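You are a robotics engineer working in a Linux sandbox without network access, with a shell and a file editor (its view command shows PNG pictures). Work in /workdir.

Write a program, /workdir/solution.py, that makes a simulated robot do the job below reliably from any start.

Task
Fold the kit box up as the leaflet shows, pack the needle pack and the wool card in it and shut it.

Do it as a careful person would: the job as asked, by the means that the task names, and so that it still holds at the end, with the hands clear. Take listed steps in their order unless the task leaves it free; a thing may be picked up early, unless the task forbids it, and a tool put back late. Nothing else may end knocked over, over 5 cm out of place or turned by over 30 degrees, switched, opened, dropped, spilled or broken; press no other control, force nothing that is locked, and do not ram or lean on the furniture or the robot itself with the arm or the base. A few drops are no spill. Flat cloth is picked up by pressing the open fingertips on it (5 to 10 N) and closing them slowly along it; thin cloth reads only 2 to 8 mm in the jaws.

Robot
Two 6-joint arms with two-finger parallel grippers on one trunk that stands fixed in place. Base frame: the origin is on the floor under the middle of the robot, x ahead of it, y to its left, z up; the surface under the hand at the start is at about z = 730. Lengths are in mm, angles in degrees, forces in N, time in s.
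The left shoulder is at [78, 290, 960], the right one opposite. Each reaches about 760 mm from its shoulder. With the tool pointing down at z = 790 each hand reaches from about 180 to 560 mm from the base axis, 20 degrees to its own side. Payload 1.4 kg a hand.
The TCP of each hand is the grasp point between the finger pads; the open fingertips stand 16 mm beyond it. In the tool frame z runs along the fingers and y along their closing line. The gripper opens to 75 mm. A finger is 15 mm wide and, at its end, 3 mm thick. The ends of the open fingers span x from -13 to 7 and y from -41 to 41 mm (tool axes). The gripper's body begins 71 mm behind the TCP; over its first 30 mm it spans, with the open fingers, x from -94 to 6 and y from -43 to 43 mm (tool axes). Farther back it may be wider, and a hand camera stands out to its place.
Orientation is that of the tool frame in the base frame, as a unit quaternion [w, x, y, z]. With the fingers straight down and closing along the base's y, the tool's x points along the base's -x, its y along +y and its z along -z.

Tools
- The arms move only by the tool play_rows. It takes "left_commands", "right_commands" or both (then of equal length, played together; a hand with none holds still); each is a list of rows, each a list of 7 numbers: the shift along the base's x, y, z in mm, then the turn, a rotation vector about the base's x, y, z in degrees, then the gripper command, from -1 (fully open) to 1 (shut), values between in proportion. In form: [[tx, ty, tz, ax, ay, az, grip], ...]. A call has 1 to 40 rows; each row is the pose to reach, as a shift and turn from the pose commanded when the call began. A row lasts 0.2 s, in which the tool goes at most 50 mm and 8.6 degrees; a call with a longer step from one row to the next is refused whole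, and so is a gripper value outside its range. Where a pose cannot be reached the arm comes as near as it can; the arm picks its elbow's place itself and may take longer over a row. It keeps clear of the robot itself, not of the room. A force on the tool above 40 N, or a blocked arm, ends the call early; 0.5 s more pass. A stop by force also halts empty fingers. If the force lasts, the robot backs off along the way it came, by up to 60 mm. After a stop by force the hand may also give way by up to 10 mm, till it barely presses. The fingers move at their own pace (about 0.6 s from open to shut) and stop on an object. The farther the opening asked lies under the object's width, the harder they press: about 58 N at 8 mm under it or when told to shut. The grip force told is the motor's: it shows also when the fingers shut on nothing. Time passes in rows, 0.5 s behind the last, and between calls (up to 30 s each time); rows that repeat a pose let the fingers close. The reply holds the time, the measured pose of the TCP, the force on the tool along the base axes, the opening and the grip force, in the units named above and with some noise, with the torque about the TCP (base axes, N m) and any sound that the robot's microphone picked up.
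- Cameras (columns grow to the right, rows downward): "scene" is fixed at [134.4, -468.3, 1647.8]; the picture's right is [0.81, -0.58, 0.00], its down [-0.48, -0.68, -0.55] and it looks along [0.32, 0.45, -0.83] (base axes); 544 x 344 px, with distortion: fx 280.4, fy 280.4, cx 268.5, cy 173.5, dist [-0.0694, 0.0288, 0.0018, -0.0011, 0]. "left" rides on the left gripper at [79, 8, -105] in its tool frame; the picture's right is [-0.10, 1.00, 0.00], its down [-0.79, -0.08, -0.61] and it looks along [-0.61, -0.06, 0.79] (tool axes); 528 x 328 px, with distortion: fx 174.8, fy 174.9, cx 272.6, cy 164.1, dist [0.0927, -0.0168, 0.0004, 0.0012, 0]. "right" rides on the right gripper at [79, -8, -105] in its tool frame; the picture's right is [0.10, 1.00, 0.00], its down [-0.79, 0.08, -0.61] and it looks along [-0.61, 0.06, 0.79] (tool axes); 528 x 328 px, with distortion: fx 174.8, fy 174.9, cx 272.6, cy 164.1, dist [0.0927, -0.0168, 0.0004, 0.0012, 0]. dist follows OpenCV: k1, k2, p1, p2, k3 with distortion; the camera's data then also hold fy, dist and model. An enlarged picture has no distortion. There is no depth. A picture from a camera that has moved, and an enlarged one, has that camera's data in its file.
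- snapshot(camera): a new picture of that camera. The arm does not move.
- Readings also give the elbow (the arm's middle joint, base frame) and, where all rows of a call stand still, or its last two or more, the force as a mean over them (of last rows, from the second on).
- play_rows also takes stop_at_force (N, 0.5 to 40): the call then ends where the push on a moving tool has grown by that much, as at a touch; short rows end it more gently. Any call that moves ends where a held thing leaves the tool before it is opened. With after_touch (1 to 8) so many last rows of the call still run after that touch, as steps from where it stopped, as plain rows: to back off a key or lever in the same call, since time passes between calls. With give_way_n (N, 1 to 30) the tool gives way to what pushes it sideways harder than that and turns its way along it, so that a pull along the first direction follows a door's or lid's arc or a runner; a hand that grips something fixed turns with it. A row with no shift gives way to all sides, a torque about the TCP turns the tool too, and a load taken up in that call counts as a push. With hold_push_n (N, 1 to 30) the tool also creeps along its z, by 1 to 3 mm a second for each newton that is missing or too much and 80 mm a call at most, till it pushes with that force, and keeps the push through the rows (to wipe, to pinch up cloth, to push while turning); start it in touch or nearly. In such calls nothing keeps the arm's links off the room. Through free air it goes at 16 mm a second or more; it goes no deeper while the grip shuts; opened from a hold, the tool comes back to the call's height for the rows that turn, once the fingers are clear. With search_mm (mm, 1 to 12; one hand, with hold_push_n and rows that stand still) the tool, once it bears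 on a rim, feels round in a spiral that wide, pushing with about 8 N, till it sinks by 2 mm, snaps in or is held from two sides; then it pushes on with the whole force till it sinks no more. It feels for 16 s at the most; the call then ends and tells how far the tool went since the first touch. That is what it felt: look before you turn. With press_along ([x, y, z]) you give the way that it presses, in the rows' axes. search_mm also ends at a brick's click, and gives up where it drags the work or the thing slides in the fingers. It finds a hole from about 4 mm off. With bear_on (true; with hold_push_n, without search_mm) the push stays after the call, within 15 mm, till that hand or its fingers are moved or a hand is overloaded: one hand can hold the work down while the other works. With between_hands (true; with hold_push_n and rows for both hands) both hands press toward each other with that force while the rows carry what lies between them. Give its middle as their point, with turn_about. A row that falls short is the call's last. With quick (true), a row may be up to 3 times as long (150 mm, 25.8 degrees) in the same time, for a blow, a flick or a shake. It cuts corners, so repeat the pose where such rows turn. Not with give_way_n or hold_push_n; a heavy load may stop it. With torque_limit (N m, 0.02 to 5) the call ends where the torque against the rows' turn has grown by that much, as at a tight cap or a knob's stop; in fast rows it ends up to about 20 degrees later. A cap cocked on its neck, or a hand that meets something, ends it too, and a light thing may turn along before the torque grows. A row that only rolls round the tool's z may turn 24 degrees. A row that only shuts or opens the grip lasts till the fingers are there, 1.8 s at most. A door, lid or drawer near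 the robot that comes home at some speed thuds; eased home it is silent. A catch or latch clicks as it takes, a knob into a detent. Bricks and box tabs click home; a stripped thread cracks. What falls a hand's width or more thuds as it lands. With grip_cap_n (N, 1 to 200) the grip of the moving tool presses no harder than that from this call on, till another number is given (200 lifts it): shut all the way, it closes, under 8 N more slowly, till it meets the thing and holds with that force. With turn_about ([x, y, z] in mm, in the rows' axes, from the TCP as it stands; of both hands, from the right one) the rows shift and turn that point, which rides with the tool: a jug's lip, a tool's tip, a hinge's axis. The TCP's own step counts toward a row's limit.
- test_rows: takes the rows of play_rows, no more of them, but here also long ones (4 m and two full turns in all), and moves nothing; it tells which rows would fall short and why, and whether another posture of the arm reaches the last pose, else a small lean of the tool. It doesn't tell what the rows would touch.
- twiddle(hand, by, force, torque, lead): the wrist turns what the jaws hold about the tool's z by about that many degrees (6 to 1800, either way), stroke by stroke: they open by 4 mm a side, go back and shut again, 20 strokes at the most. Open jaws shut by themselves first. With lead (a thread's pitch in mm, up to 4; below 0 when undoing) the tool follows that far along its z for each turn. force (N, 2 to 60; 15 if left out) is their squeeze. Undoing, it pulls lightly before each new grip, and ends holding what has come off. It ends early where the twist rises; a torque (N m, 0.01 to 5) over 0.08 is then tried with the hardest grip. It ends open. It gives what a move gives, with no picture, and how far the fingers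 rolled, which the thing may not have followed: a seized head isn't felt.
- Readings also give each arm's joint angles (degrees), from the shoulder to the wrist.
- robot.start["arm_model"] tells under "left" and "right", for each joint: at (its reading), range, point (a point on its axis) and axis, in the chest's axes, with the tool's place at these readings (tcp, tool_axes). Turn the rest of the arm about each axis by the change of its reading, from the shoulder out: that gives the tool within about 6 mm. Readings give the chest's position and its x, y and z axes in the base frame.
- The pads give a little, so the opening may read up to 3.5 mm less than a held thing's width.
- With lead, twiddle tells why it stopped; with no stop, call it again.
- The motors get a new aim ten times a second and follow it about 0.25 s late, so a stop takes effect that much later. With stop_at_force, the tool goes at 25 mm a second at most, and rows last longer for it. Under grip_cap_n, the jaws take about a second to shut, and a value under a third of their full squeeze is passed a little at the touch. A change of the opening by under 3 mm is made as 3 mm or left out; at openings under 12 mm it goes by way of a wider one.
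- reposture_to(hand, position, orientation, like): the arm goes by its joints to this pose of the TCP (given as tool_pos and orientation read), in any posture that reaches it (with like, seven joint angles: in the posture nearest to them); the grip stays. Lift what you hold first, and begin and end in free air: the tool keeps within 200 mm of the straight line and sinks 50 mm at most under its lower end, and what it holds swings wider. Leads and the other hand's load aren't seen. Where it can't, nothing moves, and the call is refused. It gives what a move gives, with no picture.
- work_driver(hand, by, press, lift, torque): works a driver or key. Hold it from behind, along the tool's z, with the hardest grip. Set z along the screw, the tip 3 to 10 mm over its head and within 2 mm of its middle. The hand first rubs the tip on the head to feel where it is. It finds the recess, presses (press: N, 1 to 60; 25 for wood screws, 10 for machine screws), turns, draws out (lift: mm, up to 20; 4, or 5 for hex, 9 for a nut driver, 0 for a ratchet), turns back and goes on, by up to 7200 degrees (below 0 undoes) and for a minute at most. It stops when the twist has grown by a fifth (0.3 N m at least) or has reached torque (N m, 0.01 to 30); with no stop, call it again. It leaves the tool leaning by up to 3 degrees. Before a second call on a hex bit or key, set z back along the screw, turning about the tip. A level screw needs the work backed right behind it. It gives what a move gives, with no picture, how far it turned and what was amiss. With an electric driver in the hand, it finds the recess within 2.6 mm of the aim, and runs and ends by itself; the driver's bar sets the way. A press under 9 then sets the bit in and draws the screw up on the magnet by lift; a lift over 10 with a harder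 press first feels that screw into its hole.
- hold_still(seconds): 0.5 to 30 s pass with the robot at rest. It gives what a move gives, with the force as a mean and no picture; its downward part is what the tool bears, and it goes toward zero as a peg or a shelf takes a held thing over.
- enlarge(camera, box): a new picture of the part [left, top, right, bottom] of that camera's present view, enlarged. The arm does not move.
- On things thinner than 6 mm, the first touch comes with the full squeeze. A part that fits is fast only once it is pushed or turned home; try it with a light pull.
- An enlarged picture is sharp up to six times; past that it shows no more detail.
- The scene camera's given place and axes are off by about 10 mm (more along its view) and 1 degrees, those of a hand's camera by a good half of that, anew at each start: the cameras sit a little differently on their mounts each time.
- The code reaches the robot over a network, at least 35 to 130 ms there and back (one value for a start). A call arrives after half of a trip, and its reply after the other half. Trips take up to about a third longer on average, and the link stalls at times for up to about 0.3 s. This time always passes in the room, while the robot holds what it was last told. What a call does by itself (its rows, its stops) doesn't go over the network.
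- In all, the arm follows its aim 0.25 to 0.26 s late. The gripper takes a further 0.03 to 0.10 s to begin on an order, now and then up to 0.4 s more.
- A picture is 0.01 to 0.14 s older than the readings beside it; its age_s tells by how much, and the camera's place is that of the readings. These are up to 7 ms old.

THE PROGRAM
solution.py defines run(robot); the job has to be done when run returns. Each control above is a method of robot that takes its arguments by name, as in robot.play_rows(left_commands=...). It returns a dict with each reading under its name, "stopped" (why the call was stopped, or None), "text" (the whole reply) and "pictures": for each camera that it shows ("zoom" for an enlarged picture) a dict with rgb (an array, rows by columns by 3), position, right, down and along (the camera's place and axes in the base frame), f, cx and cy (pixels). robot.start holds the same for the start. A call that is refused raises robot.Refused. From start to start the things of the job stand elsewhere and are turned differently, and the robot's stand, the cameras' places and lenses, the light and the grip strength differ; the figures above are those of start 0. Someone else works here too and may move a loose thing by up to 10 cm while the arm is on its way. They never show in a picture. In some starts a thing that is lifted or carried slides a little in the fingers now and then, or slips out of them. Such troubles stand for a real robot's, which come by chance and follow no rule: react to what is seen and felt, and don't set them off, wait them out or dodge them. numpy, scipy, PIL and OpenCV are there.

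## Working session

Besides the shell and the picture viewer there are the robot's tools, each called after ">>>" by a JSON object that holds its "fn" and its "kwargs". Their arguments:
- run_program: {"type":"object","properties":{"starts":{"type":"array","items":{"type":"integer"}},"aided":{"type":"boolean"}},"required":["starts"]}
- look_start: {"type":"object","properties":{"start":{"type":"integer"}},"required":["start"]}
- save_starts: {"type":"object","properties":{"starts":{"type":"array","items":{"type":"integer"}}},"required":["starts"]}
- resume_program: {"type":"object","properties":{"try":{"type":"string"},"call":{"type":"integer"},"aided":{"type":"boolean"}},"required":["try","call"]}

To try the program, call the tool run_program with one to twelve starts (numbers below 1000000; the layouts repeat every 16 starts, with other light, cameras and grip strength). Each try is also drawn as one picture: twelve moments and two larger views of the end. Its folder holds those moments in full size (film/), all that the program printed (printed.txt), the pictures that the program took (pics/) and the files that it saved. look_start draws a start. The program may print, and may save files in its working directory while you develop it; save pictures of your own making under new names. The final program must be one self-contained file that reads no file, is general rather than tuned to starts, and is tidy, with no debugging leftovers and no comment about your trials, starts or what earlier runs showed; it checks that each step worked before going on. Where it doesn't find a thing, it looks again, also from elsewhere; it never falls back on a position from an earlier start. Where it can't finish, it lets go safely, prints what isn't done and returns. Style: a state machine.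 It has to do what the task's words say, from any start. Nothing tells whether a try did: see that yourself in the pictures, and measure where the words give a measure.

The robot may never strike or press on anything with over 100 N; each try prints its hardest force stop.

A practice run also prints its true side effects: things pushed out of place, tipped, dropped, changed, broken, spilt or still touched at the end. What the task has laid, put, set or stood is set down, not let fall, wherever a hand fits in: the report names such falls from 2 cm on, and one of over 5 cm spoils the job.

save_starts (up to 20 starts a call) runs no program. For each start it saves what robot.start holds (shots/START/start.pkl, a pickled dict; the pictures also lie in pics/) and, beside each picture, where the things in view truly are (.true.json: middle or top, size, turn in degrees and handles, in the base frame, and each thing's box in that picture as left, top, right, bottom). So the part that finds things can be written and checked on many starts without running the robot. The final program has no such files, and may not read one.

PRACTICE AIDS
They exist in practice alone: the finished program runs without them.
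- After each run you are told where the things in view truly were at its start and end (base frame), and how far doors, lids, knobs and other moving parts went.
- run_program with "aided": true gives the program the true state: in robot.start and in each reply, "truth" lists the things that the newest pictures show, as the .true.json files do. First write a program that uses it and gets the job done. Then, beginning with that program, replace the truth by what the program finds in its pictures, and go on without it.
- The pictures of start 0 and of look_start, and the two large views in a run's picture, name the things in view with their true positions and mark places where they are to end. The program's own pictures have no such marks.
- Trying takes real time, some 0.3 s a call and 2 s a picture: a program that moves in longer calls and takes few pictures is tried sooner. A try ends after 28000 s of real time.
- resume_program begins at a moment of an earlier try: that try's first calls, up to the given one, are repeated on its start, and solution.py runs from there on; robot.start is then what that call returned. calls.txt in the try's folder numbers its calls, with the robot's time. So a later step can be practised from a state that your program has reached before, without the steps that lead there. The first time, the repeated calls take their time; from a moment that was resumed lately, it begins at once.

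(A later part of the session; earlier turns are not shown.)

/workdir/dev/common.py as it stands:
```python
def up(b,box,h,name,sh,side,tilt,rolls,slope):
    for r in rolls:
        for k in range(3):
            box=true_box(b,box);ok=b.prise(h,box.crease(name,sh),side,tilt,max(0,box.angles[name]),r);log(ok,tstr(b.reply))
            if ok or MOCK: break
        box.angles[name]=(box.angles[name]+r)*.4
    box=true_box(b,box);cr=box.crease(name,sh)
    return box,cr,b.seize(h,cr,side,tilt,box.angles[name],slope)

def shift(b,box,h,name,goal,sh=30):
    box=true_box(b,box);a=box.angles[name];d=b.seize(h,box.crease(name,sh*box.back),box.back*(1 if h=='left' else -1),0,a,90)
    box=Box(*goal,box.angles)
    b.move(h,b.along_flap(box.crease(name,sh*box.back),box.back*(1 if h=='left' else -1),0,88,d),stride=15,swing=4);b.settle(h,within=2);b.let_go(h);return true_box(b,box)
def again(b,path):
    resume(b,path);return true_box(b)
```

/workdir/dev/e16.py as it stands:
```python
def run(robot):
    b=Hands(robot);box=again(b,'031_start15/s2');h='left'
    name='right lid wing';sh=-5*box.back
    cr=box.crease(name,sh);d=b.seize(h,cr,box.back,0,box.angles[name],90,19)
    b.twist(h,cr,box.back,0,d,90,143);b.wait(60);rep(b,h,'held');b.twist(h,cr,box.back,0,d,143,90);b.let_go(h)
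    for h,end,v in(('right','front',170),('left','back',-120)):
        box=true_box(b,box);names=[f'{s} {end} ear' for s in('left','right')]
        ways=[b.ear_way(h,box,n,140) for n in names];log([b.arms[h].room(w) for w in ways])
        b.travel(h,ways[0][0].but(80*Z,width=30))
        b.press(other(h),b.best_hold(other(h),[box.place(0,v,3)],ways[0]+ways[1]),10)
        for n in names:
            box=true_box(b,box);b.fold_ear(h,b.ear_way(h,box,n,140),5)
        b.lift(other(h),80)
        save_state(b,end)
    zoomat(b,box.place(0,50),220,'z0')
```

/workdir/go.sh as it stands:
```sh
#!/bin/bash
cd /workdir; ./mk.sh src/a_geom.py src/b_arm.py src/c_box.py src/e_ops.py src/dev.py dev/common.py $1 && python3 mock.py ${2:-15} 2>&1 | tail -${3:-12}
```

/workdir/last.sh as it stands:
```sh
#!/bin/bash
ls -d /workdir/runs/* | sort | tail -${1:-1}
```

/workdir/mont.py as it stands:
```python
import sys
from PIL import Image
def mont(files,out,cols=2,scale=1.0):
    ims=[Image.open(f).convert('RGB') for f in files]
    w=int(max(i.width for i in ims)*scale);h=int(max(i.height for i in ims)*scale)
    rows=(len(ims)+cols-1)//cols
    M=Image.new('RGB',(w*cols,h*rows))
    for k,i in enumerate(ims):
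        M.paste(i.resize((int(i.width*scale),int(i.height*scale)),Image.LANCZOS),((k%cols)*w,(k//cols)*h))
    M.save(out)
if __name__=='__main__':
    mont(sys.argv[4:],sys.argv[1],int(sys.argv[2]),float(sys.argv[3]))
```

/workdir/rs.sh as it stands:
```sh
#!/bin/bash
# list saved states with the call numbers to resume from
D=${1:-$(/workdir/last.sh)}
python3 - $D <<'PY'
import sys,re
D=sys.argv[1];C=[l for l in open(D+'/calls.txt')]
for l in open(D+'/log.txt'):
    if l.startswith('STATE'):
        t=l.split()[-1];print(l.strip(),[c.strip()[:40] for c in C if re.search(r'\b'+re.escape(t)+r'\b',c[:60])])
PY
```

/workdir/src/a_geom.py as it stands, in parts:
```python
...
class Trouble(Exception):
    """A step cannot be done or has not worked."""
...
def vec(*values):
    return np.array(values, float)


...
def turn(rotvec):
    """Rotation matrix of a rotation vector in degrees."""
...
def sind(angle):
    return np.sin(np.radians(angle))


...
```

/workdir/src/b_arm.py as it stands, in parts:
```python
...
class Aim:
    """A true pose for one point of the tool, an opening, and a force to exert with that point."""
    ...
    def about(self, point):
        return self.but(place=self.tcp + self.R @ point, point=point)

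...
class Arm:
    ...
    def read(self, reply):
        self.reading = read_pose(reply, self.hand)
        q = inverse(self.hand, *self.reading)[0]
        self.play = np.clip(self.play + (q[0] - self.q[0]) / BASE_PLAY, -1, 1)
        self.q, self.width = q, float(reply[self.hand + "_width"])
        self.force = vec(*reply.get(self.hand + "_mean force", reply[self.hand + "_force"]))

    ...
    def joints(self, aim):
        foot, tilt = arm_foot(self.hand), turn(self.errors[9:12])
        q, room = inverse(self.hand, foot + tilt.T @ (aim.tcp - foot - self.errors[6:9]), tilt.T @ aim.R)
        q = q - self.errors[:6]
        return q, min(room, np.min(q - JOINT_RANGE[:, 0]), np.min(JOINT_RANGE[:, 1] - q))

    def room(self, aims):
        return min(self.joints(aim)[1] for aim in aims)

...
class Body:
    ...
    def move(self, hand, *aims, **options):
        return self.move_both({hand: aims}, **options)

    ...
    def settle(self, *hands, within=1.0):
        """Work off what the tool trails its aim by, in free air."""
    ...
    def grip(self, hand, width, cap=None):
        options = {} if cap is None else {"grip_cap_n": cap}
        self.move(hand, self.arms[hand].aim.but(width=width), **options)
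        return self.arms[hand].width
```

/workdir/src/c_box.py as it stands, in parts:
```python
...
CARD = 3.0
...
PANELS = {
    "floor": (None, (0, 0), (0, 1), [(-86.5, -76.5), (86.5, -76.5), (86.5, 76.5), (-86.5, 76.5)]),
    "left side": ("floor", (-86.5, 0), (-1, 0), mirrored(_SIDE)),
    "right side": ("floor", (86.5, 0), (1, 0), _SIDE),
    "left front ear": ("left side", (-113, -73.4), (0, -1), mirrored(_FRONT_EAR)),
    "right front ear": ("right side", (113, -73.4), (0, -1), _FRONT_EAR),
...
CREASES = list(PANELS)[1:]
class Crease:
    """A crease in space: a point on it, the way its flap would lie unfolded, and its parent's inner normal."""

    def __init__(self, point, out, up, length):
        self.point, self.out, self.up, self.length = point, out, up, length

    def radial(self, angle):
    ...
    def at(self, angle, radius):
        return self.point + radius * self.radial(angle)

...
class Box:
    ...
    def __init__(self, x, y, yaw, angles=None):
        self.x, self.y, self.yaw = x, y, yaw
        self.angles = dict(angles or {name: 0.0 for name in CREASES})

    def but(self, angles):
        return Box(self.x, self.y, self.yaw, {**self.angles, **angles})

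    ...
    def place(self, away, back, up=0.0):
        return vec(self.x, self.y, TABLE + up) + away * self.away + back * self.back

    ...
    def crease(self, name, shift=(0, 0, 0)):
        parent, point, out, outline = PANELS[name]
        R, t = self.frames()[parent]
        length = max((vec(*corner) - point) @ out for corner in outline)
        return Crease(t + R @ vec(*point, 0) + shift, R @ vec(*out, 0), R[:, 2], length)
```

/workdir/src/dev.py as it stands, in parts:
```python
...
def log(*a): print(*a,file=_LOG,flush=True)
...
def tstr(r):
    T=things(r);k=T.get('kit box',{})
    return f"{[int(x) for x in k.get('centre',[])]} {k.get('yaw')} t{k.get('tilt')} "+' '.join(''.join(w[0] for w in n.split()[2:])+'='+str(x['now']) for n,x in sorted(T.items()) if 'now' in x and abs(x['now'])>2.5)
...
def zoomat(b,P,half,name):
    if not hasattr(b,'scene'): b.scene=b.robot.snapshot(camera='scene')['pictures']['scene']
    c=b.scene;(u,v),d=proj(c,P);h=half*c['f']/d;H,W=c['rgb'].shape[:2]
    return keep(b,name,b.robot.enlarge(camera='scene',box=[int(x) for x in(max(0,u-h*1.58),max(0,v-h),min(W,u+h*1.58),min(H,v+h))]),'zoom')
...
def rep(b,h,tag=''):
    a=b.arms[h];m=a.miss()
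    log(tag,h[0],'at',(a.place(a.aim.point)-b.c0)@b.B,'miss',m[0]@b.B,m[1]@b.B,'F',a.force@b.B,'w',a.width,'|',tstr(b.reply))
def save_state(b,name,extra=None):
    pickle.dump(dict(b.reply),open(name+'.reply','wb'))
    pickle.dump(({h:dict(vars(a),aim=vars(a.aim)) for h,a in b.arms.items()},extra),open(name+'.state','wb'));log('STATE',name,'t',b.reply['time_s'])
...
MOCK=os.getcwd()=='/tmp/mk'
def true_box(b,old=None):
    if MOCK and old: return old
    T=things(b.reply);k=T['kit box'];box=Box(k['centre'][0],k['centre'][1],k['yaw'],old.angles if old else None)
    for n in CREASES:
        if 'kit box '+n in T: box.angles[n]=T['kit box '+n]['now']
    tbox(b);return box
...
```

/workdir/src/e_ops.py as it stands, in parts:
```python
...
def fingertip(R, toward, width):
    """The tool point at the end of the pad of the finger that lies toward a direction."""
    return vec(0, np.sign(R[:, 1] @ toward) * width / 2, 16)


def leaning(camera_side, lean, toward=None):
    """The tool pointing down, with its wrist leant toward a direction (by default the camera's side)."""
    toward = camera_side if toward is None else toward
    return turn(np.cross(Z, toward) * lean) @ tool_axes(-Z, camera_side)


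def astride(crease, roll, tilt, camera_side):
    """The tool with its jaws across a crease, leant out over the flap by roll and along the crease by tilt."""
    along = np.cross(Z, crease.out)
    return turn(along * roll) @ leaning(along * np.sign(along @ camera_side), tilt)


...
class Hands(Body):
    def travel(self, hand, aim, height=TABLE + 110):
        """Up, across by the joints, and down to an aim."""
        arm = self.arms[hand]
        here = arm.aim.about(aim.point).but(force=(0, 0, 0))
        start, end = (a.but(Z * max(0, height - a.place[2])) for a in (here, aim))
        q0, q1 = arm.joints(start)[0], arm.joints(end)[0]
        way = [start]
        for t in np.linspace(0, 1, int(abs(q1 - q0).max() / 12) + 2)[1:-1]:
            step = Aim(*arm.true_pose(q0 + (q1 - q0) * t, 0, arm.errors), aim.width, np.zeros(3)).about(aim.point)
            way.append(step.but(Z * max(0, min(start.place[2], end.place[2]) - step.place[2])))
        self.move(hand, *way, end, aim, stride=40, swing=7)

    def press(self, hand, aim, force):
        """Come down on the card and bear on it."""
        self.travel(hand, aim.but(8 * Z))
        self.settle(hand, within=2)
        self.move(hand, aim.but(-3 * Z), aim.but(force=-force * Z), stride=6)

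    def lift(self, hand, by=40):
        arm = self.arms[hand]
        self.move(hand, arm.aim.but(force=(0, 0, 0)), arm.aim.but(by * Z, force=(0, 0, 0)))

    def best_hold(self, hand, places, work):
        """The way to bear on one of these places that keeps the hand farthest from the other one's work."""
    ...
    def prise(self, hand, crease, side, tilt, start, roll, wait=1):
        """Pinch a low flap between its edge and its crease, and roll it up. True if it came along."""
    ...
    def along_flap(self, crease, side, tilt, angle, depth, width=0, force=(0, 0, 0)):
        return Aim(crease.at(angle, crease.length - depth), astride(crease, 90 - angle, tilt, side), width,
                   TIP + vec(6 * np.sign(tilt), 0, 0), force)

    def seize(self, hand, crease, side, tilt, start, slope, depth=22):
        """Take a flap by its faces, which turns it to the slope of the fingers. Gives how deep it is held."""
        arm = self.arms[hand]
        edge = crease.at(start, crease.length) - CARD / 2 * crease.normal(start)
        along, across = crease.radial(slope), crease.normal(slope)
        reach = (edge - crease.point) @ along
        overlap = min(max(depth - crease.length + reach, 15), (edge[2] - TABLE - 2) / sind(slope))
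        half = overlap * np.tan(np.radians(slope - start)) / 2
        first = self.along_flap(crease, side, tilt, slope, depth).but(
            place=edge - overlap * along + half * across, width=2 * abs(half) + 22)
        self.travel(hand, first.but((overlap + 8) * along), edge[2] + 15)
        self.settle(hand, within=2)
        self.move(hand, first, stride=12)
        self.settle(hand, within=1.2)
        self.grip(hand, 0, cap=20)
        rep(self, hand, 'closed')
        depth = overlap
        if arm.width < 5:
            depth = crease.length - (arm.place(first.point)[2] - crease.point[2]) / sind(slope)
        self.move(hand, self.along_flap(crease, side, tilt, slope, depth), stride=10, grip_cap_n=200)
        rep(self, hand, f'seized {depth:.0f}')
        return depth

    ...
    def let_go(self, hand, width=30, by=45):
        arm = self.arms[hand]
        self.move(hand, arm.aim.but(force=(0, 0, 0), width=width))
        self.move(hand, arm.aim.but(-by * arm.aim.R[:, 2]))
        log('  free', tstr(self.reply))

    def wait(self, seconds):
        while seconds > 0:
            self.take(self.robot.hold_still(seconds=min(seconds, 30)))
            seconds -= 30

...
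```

>>> {"fn": "resume_program", "kwargs": {"try": "031_start15", "call": 182, "aided": true}}

```text
start 15: the program ran to its end; ended at 542 s after 75 calls; force stops 0; side effects: none; picture: runs/032_start15/film.png
truly, at the start (base frame, mm): kit box middle [443.0, 50.0, 731.0], turned -23.0 degrees; needle pack middle [490.0, -221.0, 740.0], turned -45.0 degrees; kit box inside top [443.0, 52.0, 733.0], turned -23.0 degrees; wool card middle [515.0, 435.0, 739.0], turned -1.0 degrees; kit box left back ear middle [379.0, 187.0, 731.0], turned to 0.0 degrees (shut 90.0, open 0.0); kit box left lid wing middle [427.0, 276.0, 731.0], turned to 0.0 degrees (shut 90.0, open 0.0); kit box back wall middle [482.0, 144.0, 731.0], turned to -0.0 degrees (shut 90.0, open 0.0); kit box left side middle [339.0, 93.0, 731.0], turned to -0.0 degrees (shut 90.0, open 0.0); kit box lid middle [520.0, 234.0, 731.0], turned to 0.0 degrees (shut 90.0, open 0.0); kit box left front ear middle [300.0, -1.0, 731.0], turned to -0.0 degrees (shut 90.0, open 0.0); kit box inner wall middle [381.0, -97.0, 731.0], turned to -0.0 degrees (shut 90.0, open 0.0); kit box wall top middle [392.0, -71.0, 731.0], turned to -0.0 degrees (shut 90.0, open 0.0); kit box front wall middle [403.0, -44.0, 731.0], turned to -0.0 degrees (shut 90.0, open 0.0); kit box lid flap middle [556.0, 319.0, 731.0], turned to 0.0 degrees (shut 90.0, open 0.0); kit box right back ear middle [585.0, 100.0, 731.0], turned to 0.0 degrees (shut 90.0, open 0.0); kit box right lid wing middle [615.0, 197.0, 731.0], turned to 0.0 degrees (shut 90.0, open 0.0)
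truly, at the end (base frame, mm): kit box middle [364.0, 1.0, 732.0], turned 3.0 degrees; needle pack middle [502.0, -240.0, 740.0], turned -43.0 degrees; kit box inside top [364.0, 3.0, 733.0], turned 3.0 degrees; wool card middle [515.0, 435.0, 739.0], turned -1.0 degrees; kit box right back ear middle [422.0, 83.0, 760.0], turned to 79.2 degrees (shut 90.0, open 0.0); kit box wall top middle [370.0, -130.0, 732.0], turned to 1.2 degrees (shut 90.0, open 0.0); kit box front wall middle [369.0, -101.0, 732.0], turned to -0.0 degrees (shut 90.0, open 0.0); kit box right front ear middle [428.0, -74.0, 760.0], turned to 79.4 degrees (shut 90.0, open 0.0); kit box back wall middle [359.0, 103.0, 732.0], turned to 0.0 degrees (shut 90.0, open 0.0); kit box inner wall middle [371.0, -158.0, 732.0], turned to 0.0 degrees (shut 90.0, open 0.0); kit box left front ear middle [306.0, -79.0, 761.0], turned to 81.2 degrees (shut 90.0, open 0.0); kit box right side middle [454.0, 5.0, 757.0], turned to 83.1 degrees (shut 90.0, open 0.0); kit box left back ear middle [298.0, 76.0, 761.0], turned to 80.7 degrees (shut 90.0, open 0.0); kit box right lid wing middle [439.0, 207.0, 751.0], turned to 82.6 degrees (shut 90.0, open 0.0); kit box lid middle [355.0, 200.0, 732.0], turned to -0.0 degrees (shut 90.0, open 0.0); kit box left side middle [274.0, -3.0, 757.0], turned to 80.7 degrees (shut 90.0, open 0.0)
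truly, parts that move: kit box left back ear turns from 90 (shut) to 0 (open) degrees: 0 at the start, -1 to 138.5 on the way, 80.7 at the end; kit box left lid wing turns from 90 (shut) to 0 (open) degrees: 0 at the start, 0 to 1.8 on the way, 1.1 at the end; kit box back wall turns from 90 (shut) to 0 (open) degrees: -0 at the start, -3 to 0.8 on the way, 0 at the end; kit box left side turns from 90 (shut) to 0 (open) degrees: -0 at the start, -0 to 81.5 on the way, 80.7 at the end; kit box lid turns from 90 (shut) to 0 (open) degrees: 0 at the start, -0.6 to 2.2 on the way, -0 at the end; kit box left front ear turns from 90 (shut) to 0 (open) degrees: -0 at the start, -0.9 to 139.5 on the way, 81.2 at the end; kit box inner wall turns from 90 (shut) to 0 (open) degrees: -0 at the start, -0 to -0 on the way, 0 at the end; kit box wall top turns from 90 (shut) to 0 (open) degrees: -0 at the start, -0 to 2.5 on the way, 1.2 at the end
```

```bash
cd /workdir; cat $(./last.sh)/log.txt; ./rs.sh; cp $(./last.sh)/z0.png v/a.png
```

```text
closed l at [ 86.9 208.5  24.5] miss [ 3.  -0.5  1.6] [ 0.1 -0.4 -0.4] F [ 0.3 -0.3  0.2] w 2.3 | [371, 1, 732] 2.0 t0 ls=79.5 rlw=89.0 rs=81.6
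seized 21 l at [ 83.4 207.6  24.7] miss [-1.4  0.4 -0.2] [ 0.3  0.1 -0.5] F [1.4 0.5 1.1] w 2.0 | [369, 1, 732] 3.0 t0 ls=79.5 rlw=89.5 rs=81.6
twisted 143 l at [ 57.7 210.   14.9] miss [ 5.9 -2.   0.5] [ 0.5 -0.9 -0.3] F [ 0.7 -1.2  3. ] w 2.0 | [363, 3, 732] 2.0 t0 ls=79.5 rlw=141.7 rs=81.6
held l at [ 56.8 210.3  14.4] miss [ 6.8 -2.3  1. ] [ 0.2 -0.8 -0.1] F [ 1.1 -0.2  2.6] w 2.0 | [362, 3, 732] 2.0 t0 ls=79.4 rlw=141.8 rs=81.6
twisted 90 l at [ 79.4 208.2  24.1] miss [ 2.6 -0.2  0.4] [ 0.4 -0.6 -0.4] F [-1.   0.7  1.4] w 2.0 | [365, 1, 732] 3.0 t0 ls=79.4 rlw=89.2 rs=81.6
  free [365, 1, 732] 3.0 t0 ls=79.4 rlw=82.8 rs=81.6
[np.float64(10.18572626171121), np.float64(19.22643130983714)]
hold left 69 [  0. 170.   3.] [ 0.1 -0.5 -0.9]
ear closed r at [ -87.  -100.    33.1] miss [ 1.8 -0.6  0.6] [-0.4 -0.1 -0. ] F [ 0.1 -0.   0.7] w 2.3 | [364, 1, 732] 3.0 t0 lfe=14.2 ls=79.6 rlw=82.7
ear in r at [-74.1 -50.5  35.7] miss [-0.1 -1.5 -0. ] [-0.3 -0.   0.4] F [-0.8 -0.1  0. ] w 2.3 | [364, 1, 732] 3.0 t1 bw=-3.0 lfe=139.5 ls=79.0 rlw=82.7
  free [364, 1, 732] 3.0 t0 lfe=81.3 ls=79.0 rlw=82.7
ear closed r at [  89.8 -118.3   29.3] miss [1.9 1.  3.3] [-0.4 -0.2  0.1] F [ 0.1 -0.3  0.7] w 2.3 | [364, 1, 732] 3.0 t0 rlw=82.7 rs=82.0
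ear in r at [ 61.7 -39.8  34.1] miss [1.4 0.1 2.7] [-0.5 -0.1 -0.3] F [1.9 1.  1.4] w 2.3 | [364, 1, 732] 3.0 t0 lfe=81.3 rfe=139.4 rlw=82.7 rs=81.0
  free [364, 1, 732] 3.0 t0 rfe=79.4 rlw=82.7 rs=81.3
STATE front t 475.8
[np.float64(12.718153230303443), np.float64(25.35620141777322)]
hold right 42 [   0. -120.    3.] [-0.   0.5 -0.9]
ear closed l at [-77.9 100.1  29. ] miss [-0.6 -2.3  5.9] [0.3 1.2 0. ] F [-0.3  1.2  3.5] w 2.3 | [364, 1, 732] 3.0 t0 lbe=28.1 lfe=81.2 ls=79.4 rfe=79.4 rs=81.3
ear in l at [-69.2  50.   30. ] miss [-5.   1.9  5.6] [ 2.7 -2.4 -0.5] F [-0.3 -0.5 -0.9] w 2.6 | [364, 1, 733] 3.0 t1 fw=-3.2 lbe=138.5 lfe=81.2 ls=81.5 rfe=79.4 rs=81.3
  free [364, 1, 732] 3.0 t0 lbe=80.7 lfe=81.2 ls=80.8 rfe=79.4 rs=81.3
ear closed l at [ 91.9 116.   31.9] miss [-0.1  1.4  0.6] [0.2 0.2 0.4] F [-0.4  0.5  0.1] w 2.3 | [364, 1, 732] 3.0 t0 lbe=80.7 lfe=81.2 ls=80.8 rfe=79.4 rlw=82.6 rs=81.2
ear in l at [62.2 39.6 33.8] miss [1.1 0.1 3.1] [0.1 5.  0.7] F [0.2 0.4 2.3] w 2.3 | [364, 1, 731] 3.0 t0 lbe=80.7 lfe=81.2 ls=80.8 rbe=139.9 rfe=79.4 rlw=82.6 rs=85.5
  free [364, 1, 731] 3.0 t0 lbe=80.7 lfe=81.2 ls=80.8 rbe=79.2 rfe=79.4 rlw=82.6 rs=83.1
STATE back t 542.1
STATE front t 475.8 ['226 475.8 s play_rows']
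STATE back t 542.1 ['255 542.1 s play_rows']
```

View /workdir/v/a.png

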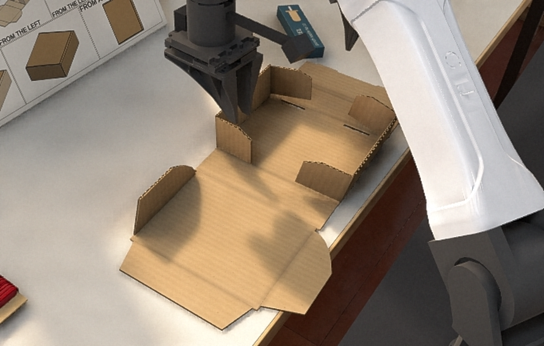

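```bash
cd /workdir; python3 - <<'E'
s=open('src/c_box.py').read()
s=s.replace('''    def __init__(self, point, out, up, length):
        self.point, self.out, self.up, self.length = point, out, up, length
''','''    def __init__(self, point, out, up, length, angle):
        self.point, self.out, self.up, self.length, self.angle = point, out, up, length, angle
''')
s=s.replace('''        length = max((vec(*corner) - point) @ out for corner in outline)
        return Crease(t + R @ vec(*point, 0) + shift, R @ vec(*out, 0), R[:, 2], length)
''','''        length = 47.5 if name == "inner wall" else max((vec(*corner) - point) @ out for corner in outline)
        return Crease(t + R @ vec(*point, 0) + shift, R @ vec(*out, 0), R[:, 2], length, self.angles[name])

    def flap(self, name, shift=(0, 0, 0)):
        """A level crease, with its flap's angle counted from the table."""
        crease, out = self.crease(name, shift), turn(Z * self.yaw) @ vec(*PANELS[name][2], 0)
        radial = crease.radial(crease.angle)
        slope = (np.degrees(np.arctan2(radial[2], radial @ out)) + 30) % 360 - 30
        return Crease(crease.point, out, Z, crease.length, slope)
''')
open('src/c_box.py','w').write(s)
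s=open('src/e_ops.py').read()
s=s.replace('''        arm = self.arms[hand]
        here = arm.aim.about(aim.point).but(force=(0, 0, 0))
''','''        arm = self.arms[hand]
        arm.trim[:] = 0
        here = arm.aim.about(aim.point).but(force=(0, 0, 0))
''')
s+='''
    def follow(self, hand, flaps, side, depth, force=2):
        self.move(hand, *[self.along_flap(flap, side, 0, flap.angle, depth, force=-force * Z) for flap in flaps])
        rep(self, hand, f'followed {flaps[-1].angle:.0f}')

    def roll_over(self, box, shift, radius=28):
        """The ways that carry the inner wall over the ears and that squeeze it home."""
        sets = box.angles["front wall"], (box.angles["wall top"] + box.angles["inner wall"]) / 2
        hinge, inward = box.flap("front wall", shift).point, box.back

        def moment(angle, rest):
            return min(4.7 * (angle - rest), 41 + 1.95 * angle)

        def state(front, upper):
            folded = box.but({"front wall": front, "wall top": upper, "inner wall": upper})
            wall, inner = folded.flap("front wall", shift), folded.flap("inner wall", shift)
            return (wall.at(front, wall.length - radius) - CARD / 2 * wall.normal(front),
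                    inner.at(inner.angle, radius) - CARD / 2 * inner.normal(inner.angle), inner)

        carry, squeeze = [], []
        for t in np.linspace(0, 1, 12):
            front = sets[0] + (90 - sets[0]) * min(1, 1.25 * t)
            upper = sets[1] + (45 - sets[1]) * t ** 1.5
            _, touch, inner = state(front, upper)
            normal, along = inner.normal(inner.angle), inner.radial(inner.angle)
            lever = np.cross(np.cross(inner.out, Z), touch - hinge)
            push = moment(upper, sets[1]) / radius
            drag = (moment(front, sets[0]) + 30 * t - push * lever @ normal) / (lever @ along)
            R = astride(inner, 45, 0, -box.away)
            carry.append(Aim(touch, R, 56, fingertip(R, inward, 59),
                             push * normal + np.clip(drag, -0.5 * push, 0.5 * push) * along))
        for upper in np.linspace(45, 90, 10):
            back, touch, inner = state(90, upper)
            squeeze.append(Aim((back + touch) / 2, astride(inner, 90 - upper, 0, -box.away),
                               np.linalg.norm(touch - back) - 2, force=(3 + (upper - 45) / 13) * inward - 7 * Z))
        return carry, squeeze
'''
open('src/e_ops.py','w').write(s)
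E
cat > dev/e17.py <<'E'
def run(robot):
    b=Hands(robot);box=again(b,'032_start15/back');h='right';o='left'
    for n in CREASES:
        if 'ear' in n: box.angles[n]=80
    b.travel(o,Aim(box.place(0,260,130),leaning(-box.away,0),75))
    sh=-20*box.away;side=-box.away
    for r in(35,42):
        box=true_box(b,box);f=box.flap('inner wall',sh);ok=b.prise(h,f,side,0,max(f.angle,0),r);log(ok,tstr(b.reply))
        if MOCK: box.angles['inner wall']=20
    save_state(b,'prised')
    box=true_box(b,box);f=box.flap('inner wall',sh);s=f.angle+35
    d=b.seize(h,f,side,0,f.angle,s,20)
    N=('front wall','wall top','inner wall')
    b.follow(h,[box.but({n:box.angles[n]+(46-box.angles[n])*t for n in N}).flap('inner wall',sh) for t in np.linspace(35/(138-f.angle),1,14)],side,d)
    b.wait(4)
    b.follow(h,[box.but({n:a for n in N}).flap('inner wall',sh) for a in np.linspace(46,26,8)],side,d,1)
    b.let_go(h);save_state(b,'twisted')
    if MOCK: box=box.but({n:23 for n in N})
    box=true_box(b,box);carry,squeeze=b.roll_over(box,sh)
    first=carry[0].but(-15*box.back)
    b.travel(h,first);b.settle(h)
    b.press(o,b.best_hold(o,[box.place(x,55,3) for x in(-15,0,15)],carry+squeeze),15)
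    save_state(b,'held')
    for i in range(0,12,3):
        b.move(h,*carry[i:i+3],stride=10);rep(b,h,f'carry{i} {carry[i+2].force@b.B}')
    zoomat(b,box.place(0,-60,30),110,'z0')
    for i in range(0,10,2):
        b.move(h,*squeeze[i:i+2],stride=10,grip_cap_n=25);rep(b,h,f'squeeze{i}')
    b.grip(h,0);rep(b,h,'shut');b.wait(2)
    b.let_go(h,35,60);b.lift(o,90);save_state(b,'front')
    zoomat(b,box.place(0,-40,30),130,'z1')
E
./go.sh dev/e17.py 032_start15/back; cat /tmp/mk/log.txt | cut -c1-70
```

```text
  File "/workdir/solution.py", line 720, in run
    b.follow(h,[box.but({n:box.angles[n]+(46-box.angles[n])*t for n in N}).flap('inner wall',sh) for t in np.linspace(35/(138-f.angle),1,14)],side,d)
    ~~~~~~~~^^^^^^^^^^^^^^^^^^^^^^^^^^^^^^^^^^^^^^^^^^^^^^^^^^^^^^^^^^^^^^^^^^^^^^^^^^^^^^^^^^^^^^^^^^^^^^^^^^^^^^^^^^^^^^^^^^^^^^^^^^^^^^^^^^^^^^^^^
  File "/workdir/solution.py", line 594, in follow
    self.move(hand, *[self.along_flap(flap, side, 0, flap.angle, depth, force=-force * Z) for flap in flaps])
    ~~~~~~~~~^^^^^^^^^^^^^^^^^^^^^^^^^^^^^^^^^^^^^^^^^^^^^^^^^^^^^^^^^^^^^^^^^^^^^^^^^^^^^^^^^^^^^^^^^^^^^^^^
  File "/workdir/solution.py", line 259, in move
    return self.move_both({hand: aims}, **options)
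           ~~~~~~~~~~~~~~^^^^^^^^^^^^^^^^^^^^^^^^^
  File "/workdir/solution.py", line 266, in move_both
    raise Trouble(f"the {hand} hand cannot reach a pose that it needs")
<run_path>.Trouble: the right hand cannot reach a pose that it needs
rolled from 0.0 r at [ -11.8 -104.6  -74.6] miss [ -8.2 -28.9  77.4] [
True [364, 1, 732] 3.0 t0 lbe=80.7 lfe=81.2 ls=80.7 rbe=79.2 rfe=79.4 
rolled from 0.0 r at [ -6.7 -94.2 -86.7] miss [-13.3 -39.3  89.5] [-11
True [364, 1, 732] 3.0 t0 lbe=80.7 lfe=81.2 ls=80.7 rbe=79.2 rfe=79.4 
STATE prised t 542.1
closed r at [ -30.1 -165.1   -0.3] miss [10.1 -1.5  8.1] [-0.7 -1.7 -0
seized 50 r at [ -30.1 -133.9   -9.7] miss [10.1  0.7  9.5] [ 0.1 -1.6
```

```bash
cd /workdir; python3 - <<'E'
s=open('src/e_ops.py').read()
s=s.replace('''            depth = crease.length - (arm.place(first.point)[2] - crease.point[2]) / sind(slope)
''','''            depth = crease.length - (arm.place(first.point)[2] - crease.point[2]) / sind(slope)
            depth = np.clip(depth, overlap - 4, overlap + 12)
''')
open('src/e_ops.py','w').write(s)
s=open('src/b_arm.py').read()
s=s.replace('''                raise Trouble(f"the {hand} hand cannot reach a pose that it needs")''','''                log([(a.place, self.arms[hand].joints(a)[0]) for a in path if self.arms[hand].room([a]) < .5][0])
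                raise Trouble(f"the {hand} hand cannot reach a pose that it needs")''')
open('src/b_arm.py','w').write(s)
E
./go.sh dev/e17.py 032_start15/back 3; cat /tmp/mk/log.txt | cut -c1-110|tail -22
```

```text
  File "/workdir/solution.py", line 267, in move_both
    raise Trouble(f"the {hand} hand cannot reach a pose that it needs")
<run_path>.Trouble: the right hand cannot reach a pose that it needs
rolled from 0.0 r at [ -11.8 -104.6  -74.6] miss [ -8.2 -28.9  77.4] [-8.5  5.3  5.3] F [-0.4  0.9 -1.6] w 0.0
True [364, 1, 732] 3.0 t0 lbe=80.7 lfe=81.2 ls=80.7 rbe=79.2 rfe=79.4 rlw=82.6 rs=83.1
rolled from 0.0 r at [ -6.7 -94.2 -86.7] miss [-13.3 -39.3  89.5] [-11.6   7.9   6.4] F [-0.4  0.9 -1.6] w 0.0
True [364, 1, 732] 3.0 t0 lbe=80.7 lfe=81.2 ls=80.7 rbe=79.2 rfe=79.4 rlw=82.6 rs=83.1
STATE prised t 542.1
closed r at [ -30.1 -165.1   -0.3] miss [10.1 -1.5  8.1] [-0.7 -1.7 -0. ] F [-0.4  0.9 -1.6] w 0.0 | [364, 1, 
seized 27 r at [ -25.2 -144.9   16.4] miss [ 5.2 -1.   2.2] [-0.5 -0.3 -0. ] F [-0.4  0.9 -1.6] w 0.0 | [364, 
(array([ 349.3, -100.1,  788.9]), array([ 44.4,  64.7,  58.1,  87.7, 118.4,  47.9]))
```

```bash
cd /workdir; python3 - <<'E'
s=open('dev/e17.py').read()
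s=s.replace("h='right';o='left'","h='left';o='right'").replace("b.travel(o,Aim(box.place(0,260,130),leaning(-box.away,0),75))","b.lift(o,80);b.travel(o,Aim(box.place(0,-400,160),leaning(-box.away,0),75))")
s=s.replace("    if MOCK: box=box.but({n:23","    h,o=o,h;b.travel(o,Aim(box.place(0,160,130),leaning(-box.away,0),75))\n    if MOCK: box=box.but({n:23")
open('dev/e17.py','w').write(s)
E
grep -n "b.lift(other" dev/e16.py; ./go.sh dev/e17.py 032_start15/back 8; cat /tmp/mk/log.txt | cut -c1-110|tail -22
```

```text
13:        b.lift(other(h),80)
    self.move(hand, *way, end, aim, stride=40, swing=7)
    ~~~~~~~~~^^^^^^^^^^^^^^^^^^^^^^^^^^^^^^^^^^^^^^^^^^
  File "/workdir/solution.py", line 259, in move
    return self.move_both({hand: aims}, **options)
           ~~~~~~~~~~~~~~^^^^^^^^^^^^^^^^^^^^^^^^^
  File "/workdir/solution.py", line 267, in move_both
    raise Trouble(f"the {hand} hand cannot reach a pose that it needs")
<run_path>.Trouble: the left hand cannot reach a pose that it needs
(array([355.4, -92.4, 760.2]), array([53.7, 83.6, 13. , 82.7, 92.6, 53.6]))
```

```bash
cd /workdir; python3 - <<'E'
s=open('dev/e17.py').read()
s=s.replace("h='left';o='right'","h='right';o='left'").replace("b.lift(o,80);b.travel(o,Aim(box.place(0,-400,160),leaning(-box.away,0),75))","b.travel(o,Aim(box.place(0,260,130),leaning(-box.away,0),75))")
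s=s.replace("    h,o=o,h;b.travel(o,Aim(box.place(0,160,130),leaning(-box.away,0),75))\n","")
s=s.replace("(35,42)","(33,36)").replace("b.seize(h,f,side,0,","b.seize(h,f,side,15,").replace("side,d)","side,15,d)").replace("side,d,1)","side,15,d,1)")
open('dev/e17.py','w').write(s)
s=open('src/e_ops.py').read()
s=s.replace("def follow(self, hand, flaps, side, depth","def follow(self, hand, flaps, side, tilt, depth").replace("along_flap(flap, side, 0,","along_flap(flap, side, tilt,")
open('src/e_ops.py','w').write(s)
E
./go.sh dev/e17.py 032_start15/back 8; cat /tmp/mk/log.txt | cut -c1-110|tail -22
```

```text
call 11 line 716 right low
mock ok 66 calls
True [364, 1, 732] 3.0 t0 lbe=80.7 lfe=81.2 ls=80.7 rbe=79.2 rfe=79.4 rlw=82.6 rs=83.1
STATE prised t 542.1
closed r at [ -30.4 -166.9   -1.3] miss [10.4  0.3  9.2] [ 0.1 -1.6 -0. ] F [-0.4  0.9 -1.6] w 0.0 | [364, 1, 
seized 27 r at [ -25.4 -146.    16. ] miss [5.4 0.1 2.7] [-0.1 -0.3  0. ] F [-0.4  0.9 -1.6] w 0.0 | [364, 1, 
followed 138 r at [-24.8 -91.5  45.8] miss [ 4.8 -5.  13.1] [-1.5  1.   0.8] F [-0.4  0.9 -1.6] w 0.0 | [364, 
followed 78 r at [ -28.  -133.    45.3] miss [8.  2.1 4.1] [-0.3 -0.5 -0.2] F [-0.4  0.9 -1.6] w 0.0 | [364, 1
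  free [364, 1, 732] 3.0 t0 lbe=80.7 lfe=81.2 ls=80.7 rbe=79.2 rfe=79.4 rlw=82.6 rs=83.1
STATE twisted t 542.1
hold left 35 [-15.  55.   3.] [ 0.2 -0.5 -0.9]
STATE held t 542.1
carry0 [-0.   0.3  0.2] r at [ -27.3 -119.9   67.7] miss [ 7.3 -2.5 -0.5] [-1.1 -1.  -0. ] F [-0.4  0.9 -1.6] 
carry3 [ 0.   1.3 -0.1] r at [-27.8 -85.1  77.4] miss [ 7.8 -3.1  0.6] [-0.8 -1.  -0.2] F [-0.4  0.9 -1.6] w 5
carry6 [ 0.   1.9 -1.7] r at [-32.5 -52.5  57.2] miss [12.5 -0.6 13.2] [ 0.6 -2.1 -0.2] F [-0.4  0.9 -1.6] w 5
carry9 [-0.   1.8 -3.7] r at [-34.7 -47.8  36.6] miss [14.7  4.2 22.4] [ 2.7 -2.3  0.1] F [-0.4  0.9 -1.6] w 5
squeeze0 r at [-29.8 -63.6  21.8] miss [ 9.8  3.  17.2] [ 2.7 -0.8 -0.3] F [-0.4  0.9 -1.6] w 43.2942394718031
squeeze2 r at [-28.1 -58.2  21.7] miss [ 8.1 -3.5 12.2] [ 0.6 -0.5 -0.3] F [-0.4  0.9 -1.6] w 35.5980762113533
squeeze4 r at [-29.  -53.5  13.4] miss [  9.  -10.9  16.1] [-1.3 -1.  -0.2] F [-0.4  0.9 -1.6] w 26.9722058885
squeeze6 r at [-24.5 -45.7  12. ] miss [  4.5 -22.6  14.2] [-4.  -0.1  0.2] F [-0.4  0.9 -1.6] w 17.6787212083
squeeze8 r at [-19.7 -37.2   9.6] miss [ -0.3 -35.8  14.9] [-6.9  1.   0.8] F [-0.4  0.9 -1.6] w 7.99999999999
shut r at [-19.7 -37.2   9.6] miss [ -0.3 -35.8  14.9] [-6.9  1.   0.8] F [-0.4  0.9 -1.6] w 0.0 | [364, 1, 73
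  free [364, 1, 732] 3.0 t0 lbe=80.7 lfe=81.2 ls=80.7 rbe=79.2 rfe=79.4 rlw=82.6 rs=83.1
STATE front t 542.1
```

>>> {"fn": "resume_program", "kwargs": {"try": "032_start15", "call": 255, "aided": true}}

```text
start 15: the program ran to its end; ended at 644 s after 57 calls; force stops 1, the hardest at 40 N; side effects: none; picture: runs/033_start15/film.png
truly, at the start (base frame, mm): kit box middle [443.0, 50.0, 731.0], turned -23.0 degrees; needle pack middle [490.0, -221.0, 740.0], turned -45.0 degrees; kit box inside top [443.0, 52.0, 733.0], turned -23.0 degrees; wool card middle [515.0, 435.0, 739.0], turned -1.0 degrees; kit box left back ear middle [379.0, 187.0, 731.0], turned to 0.0 degrees (shut 90.0, open 0.0); kit box left lid wing middle [427.0, 276.0, 731.0], turned to 0.0 degrees (shut 90.0, open 0.0); kit box back wall middle [482.0, 144.0, 731.0], turned to -0.0 degrees (shut 90.0, open 0.0); kit box left side middle [339.0, 93.0, 731.0], turned to -0.0 degrees (shut 90.0, open 0.0); kit box lid middle [520.0, 234.0, 731.0], turned to 0.0 degrees (shut 90.0, open 0.0); kit box left front ear middle [300.0, -1.0, 731.0], turned to -0.0 degrees (shut 90.0, open 0.0); kit box inner wall middle [381.0, -97.0, 731.0], turned to -0.0 degrees (shut 90.0, open 0.0); kit box wall top middle [392.0, -71.0, 731.0], turned to -0.0 degrees (shut 90.0, open 0.0); kit box front wall middle [403.0, -44.0, 731.0], turned to -0.0 degrees (shut 90.0, open 0.0); kit box lid flap middle [556.0, 319.0, 731.0], turned to 0.0 degrees (shut 90.0, open 0.0); kit box right back ear middle [585.0, 100.0, 731.0], turned to 0.0 degrees (shut 90.0, open 0.0); kit box right lid wing middle [615.0, 197.0, 731.0], turned to 0.0 degrees (shut 90.0, open 0.0)
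truly, at the end (base frame, mm): kit box middle [362.0, 23.0, 732.0], turned 5.0 degrees; needle pack middle [502.0, -240.0, 740.0], turned -43.0 degrees; kit box inside top [362.0, 25.0, 733.0], turned 5.0 degrees; wool card middle [515.0, 435.0, 739.0], turned -1.0 degrees; kit box left front ear middle [307.0, -60.0, 762.0], turned to 81.0 degrees (shut 90.0, open 0.0); kit box left back ear middle [293.0, 95.0, 762.0], turned to 80.2 degrees (shut 90.0, open 0.0); kit box inner wall middle [374.0, -111.0, 757.0], turned to 85.5 degrees (shut 90.0, open 0.0); kit box front wall middle [371.0, -79.0, 732.0], turned to -0.0 degrees (shut 90.0, open 0.0); kit box right front ear middle [430.0, -49.0, 761.0], turned to 81.2 degrees (shut 90.0, open 0.0); kit box wall top middle [373.0, -108.0, 732.0], turned to 4.2 degrees (shut 90.0, open 0.0); kit box right back ear middle [417.0, 106.0, 760.0], turned to 79.2 degrees (shut 90.0, open 0.0); kit box back wall middle [354.0, 125.0, 732.0], turned to 0.1 degrees (shut 90.0, open 0.0); kit box left side middle [272.0, 15.0, 757.0], turned to 79.9 degrees (shut 90.0, open 0.0); kit box right side middle [452.0, 30.0, 757.0], turned to 82.6 degrees (shut 90.0, open 0.0); kit box lid middle [346.0, 222.0, 732.0], turned to -0.1 degrees (shut 90.0, open 0.0); kit box right lid wing middle [430.0, 232.0, 751.0], turned to 82.5 degrees (shut 90.0, open 0.0)
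truly, parts that move: kit box left back ear turns from 90 (shut) to 0 (open) degrees: 0 at the start, -1 to 138.5 on the way, 80.2 at the end; kit box left lid wing turns from 90 (shut) to 0 (open) degrees: 0 at the start, 0 to 1.3 on the way, 1 at the end; kit box back wall turns from 90 (shut) to 0 (open) degrees: -0 at the start, -3 to 3.9 on the way, 0.1 at the end; kit box left side turns from 90 (shut) to 0 (open) degrees: -0 at the start, -0 to 81.5 on the way, 79.9 at the end; kit box lid turns from 90 (shut) to 0 (open) degrees: 0 at the start, -0.6 to 2.4 on the way, -0.1 at the end; kit box left front ear turns from 90 (shut) to 0 (open) degrees: -0 at the start, -0.9 to 139.5 on the way, 81 at the end; kit box inner wall turns from 90 (shut) to 0 (open) degrees: -0 at the start, -0 to 154.8 on the way, 85.5 at the end; kit box wall top turns from 90 (shut) to 0 (open) degrees: -0 at the start, -0.5 to 17.5 on the way, 4.2 at the end
```

```bash
cd /workdir; cat > lg.sh <<'E'
#!/bin/bash
# log of last run, optionally without some angle names: lg.sh 'lbe|rbe'
cd /workdir; sed -E "s/ (${1:-xxx})=[-0-9.]+//g; s/\[ +/[/g; s/ +/ /g" $(./last.sh)/log.txt; ./rs.sh | sed 's/ s play_rows//'
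E
chmod +x lg.sh; ./lg.sh 'lbe|rbe|rlw'; d=$(./last.sh); python3 mont.py v/a.png 2 1 $d/z0.png $d/z1.png
```

```text
rolled from 48.2 r at [-21.5 -133. -0.3] miss [1.5 -0.4 3.1] [-0.6 -0.9 0.4] F [-0.8 -1.6 25.8] w 45.5 | [364, 0, 732] 3.0 t0 iw=33.8 lfe=81.1 ls=80.7 rfe=92.6 rs=83.8
True [365, 10, 732] 4.0 t0 iw=13.4 lfe=81.0 ls=80.7 rfe=81.3 rs=83.1
rolled from 50.5 r at [-21. -133.8 -0.4] miss [1. 0.7 2.9] [0.4 0.5 -0.1] F [-1.6 -1.5 26.2] w 44.2 | [365, 9, 731] 4.0 t0 iw=50.8 lfe=80.9 ls=80.7 rfe=103.1 rs=85.1 wt=3.4
True [366, 19, 732] 5.0 t0 iw=24.4 lfe=80.8 ls=80.5 rfe=81.3
STATE prised t 588.7
closed r at [-21.1 -159.7 12.8] miss [1.1 -5.8 -3.2] [-1.7 -0.6 0.1] F [-0.4 -0.8 2.5] w 10.6 | [364, 21, 732] 6.0 t0 iw=30.7 lfe=80.8 ls=80.5 rfe=81.1
seized 15 r at [-18.2 -147.1 32.3] miss [-1.8 -3.2 -2.8] [-0.5 -0.3 -0.5] F [1.1 -0.6 -0.7] w 2.6 | [365, 23, 732] 6.0 t0 fw=4.3 iw=45.0 lfe=80.8 ls=80.5 rfe=81.1 rs=83.1 wt=8.4
followed 138 r at [-20.8 -82.4 59.1] miss [0.8 -4.4 7.8] [-1.4 -0. 1.2] F [-1.3 -3.3 0.7] w 2.6 | [367, 46, 741] 4.0 t6 fw=10.6 iw=106.4 lfe=80.8 ls=80.5 rfe=81.1 rs=83.0 wt=12.1
followed 78 r at [-23.2 -134.9 59.7] miss [3.2 2.2 1.4] [0.7 -0.9 0.1] F [1.8 0.1 -0.1] w 2.6 | [362, 23, 743] 5.0 t6 bw=3.2 fw=3.1 iw=67.1 lfe=80.8 ls=80.5 rfe=81.1 rs=83.0
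 free [363, 23, 731] 5.0 t0 iw=61.3 lfe=80.7 ls=80.5 rfe=81.0
STATE twisted t 613.5
NOTE stopped in row 12 (right hand): the force on the tool passed its limit at 40 N (the readings are from after the stop); the commanded pose is now the measured one []
hold left 34 [-15. 55. 3.] [0.2 -0.5 -0.9]
STATE held t 623.9
carry0 [0. 0.2 0.1] r at [-22.2 -134.8 47.5] miss [2.2 3.4 5.5] [2.2 -0.4 -0.4] F [1.1 -1.5 -1.1] w 55.4 | [362, 23, 731] 5.0 t0 fw=6.0 iw=80.7 lfe=80.7 ls=80.5 rfe=81.0 rs=82.9 wt=4.0
carry3 [-0. 0.8 -0.1] r at [-21.8 -98.8 67.7] miss [1.8 4.4 5.1] [1.9 0.1 -0.2] F [0.4 -1.8 0.4] w 55.8 | [362, 23, 731] 5.0 t0 iw=73.6 lfe=80.7 ls=80.5 rfe=81.0 rs=82.9 wt=2.6
carry6 [0. 1.1 -1.1] r at [-21.4 -65.8 55.6] miss [1.4 12.6 12.7] [4.4 -0.2 0.5] F [-0.1 -3.2 2.1] w 55.8 | [362, 23, 731] 5.0 t0 iw=138.6 lfe=80.7 ls=80.5 rfe=81.0 rs=82.9 wt=8.7
carry9 [-0. 1.1 -2.3] r at [-20.7 -52.5 49.8] miss [0.7 9.6 9.2] [4. -0.4 0.3] F [-1.2 -3.3 4.2] w 55.8 | [362, 23, 731] 5.0 t0 iw=154.8 lfe=81.1 ls=80.5 rfe=81.4 rs=82.9 wt=13.1
squeeze0 r at [-20.7 -68.3 24.5] miss [0.7 8.3 14.5] [4.2 0.8 -0.3] F [-0.5 -2.3 3.9] w 43.6 | [362, 23, 731] 5.0 t0 iw=154.7 lfe=81.2 ls=80.5 rfe=81.7 rs=82.9 wt=17.5
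squeeze2 r at [-23.6 -59.2 22.7] miss [3.6 -1.9 11.2] [1.9 0.7 -1.4] F [-1.9 -0.5 0. ] w 35.6 | [362, 23, 731] 5.0 t0 iw=90.6 lfe=81.0 ls=79.9 rfe=81.2 rs=82.6 wt=4.2
squeeze4 r at [-21.6 -54.1 18.7] miss [1.6 -9.6 10.7] [-0.4 0.7 -1.7] F [-2.1 -0.6 0.5] w 26.7 | [362, 23, 731] 5.0 t0 iw=85.5 lfe=81.0 ls=79.9 rfe=81.2 rs=82.6 wt=4.2
squeeze6 r at [-18.5 -46.5 16.1] miss [-1.5 -21.1 10.1] [-3.3 0.9 -1.5] F [-1.4 -1.8 -0.2] w 18.8 | [362, 23, 731] 5.0 t0 iw=85.5 lfe=81.0 ls=79.9 rfe=81.2 rs=82.6 wt=4.2
squeeze8 r at [-13.3 -37.9 15.1] miss [-6.7 -34.4 9.4] [-6.2 1.8 -0.8] F [-1.7 -1.2 0.6] w 10.6 | [362, 23, 731] 5.0 t0 iw=85.5 lfe=81.0 ls=79.9 rfe=81.2 rs=82.6 wt=4.2
shut r at [-12.8 -37.2 14.4] miss [-7.2 -35.1 10.1] [-5.8 2. -0.7] F [-1.7 -1.4 0.5] w 0.0 | [362, 23, 731] 5.0 t0 iw=85.5 lfe=81.0 ls=79.9 rfe=81.2 rs=82.6 wt=4.2
 free [362, 23, 731] 5.0 t0 iw=85.5 lfe=81.0 ls=79.9 rfe=81.2 rs=82.6 wt=4.2
STATE front t 643.9
STATE prised t 588.7 ['279 588.7']
STATE twisted t 613.5 ['290 613.5']
STATE held t 623.9 ['295 623.9']
STATE front t 643.9 ['311 643.9']
```

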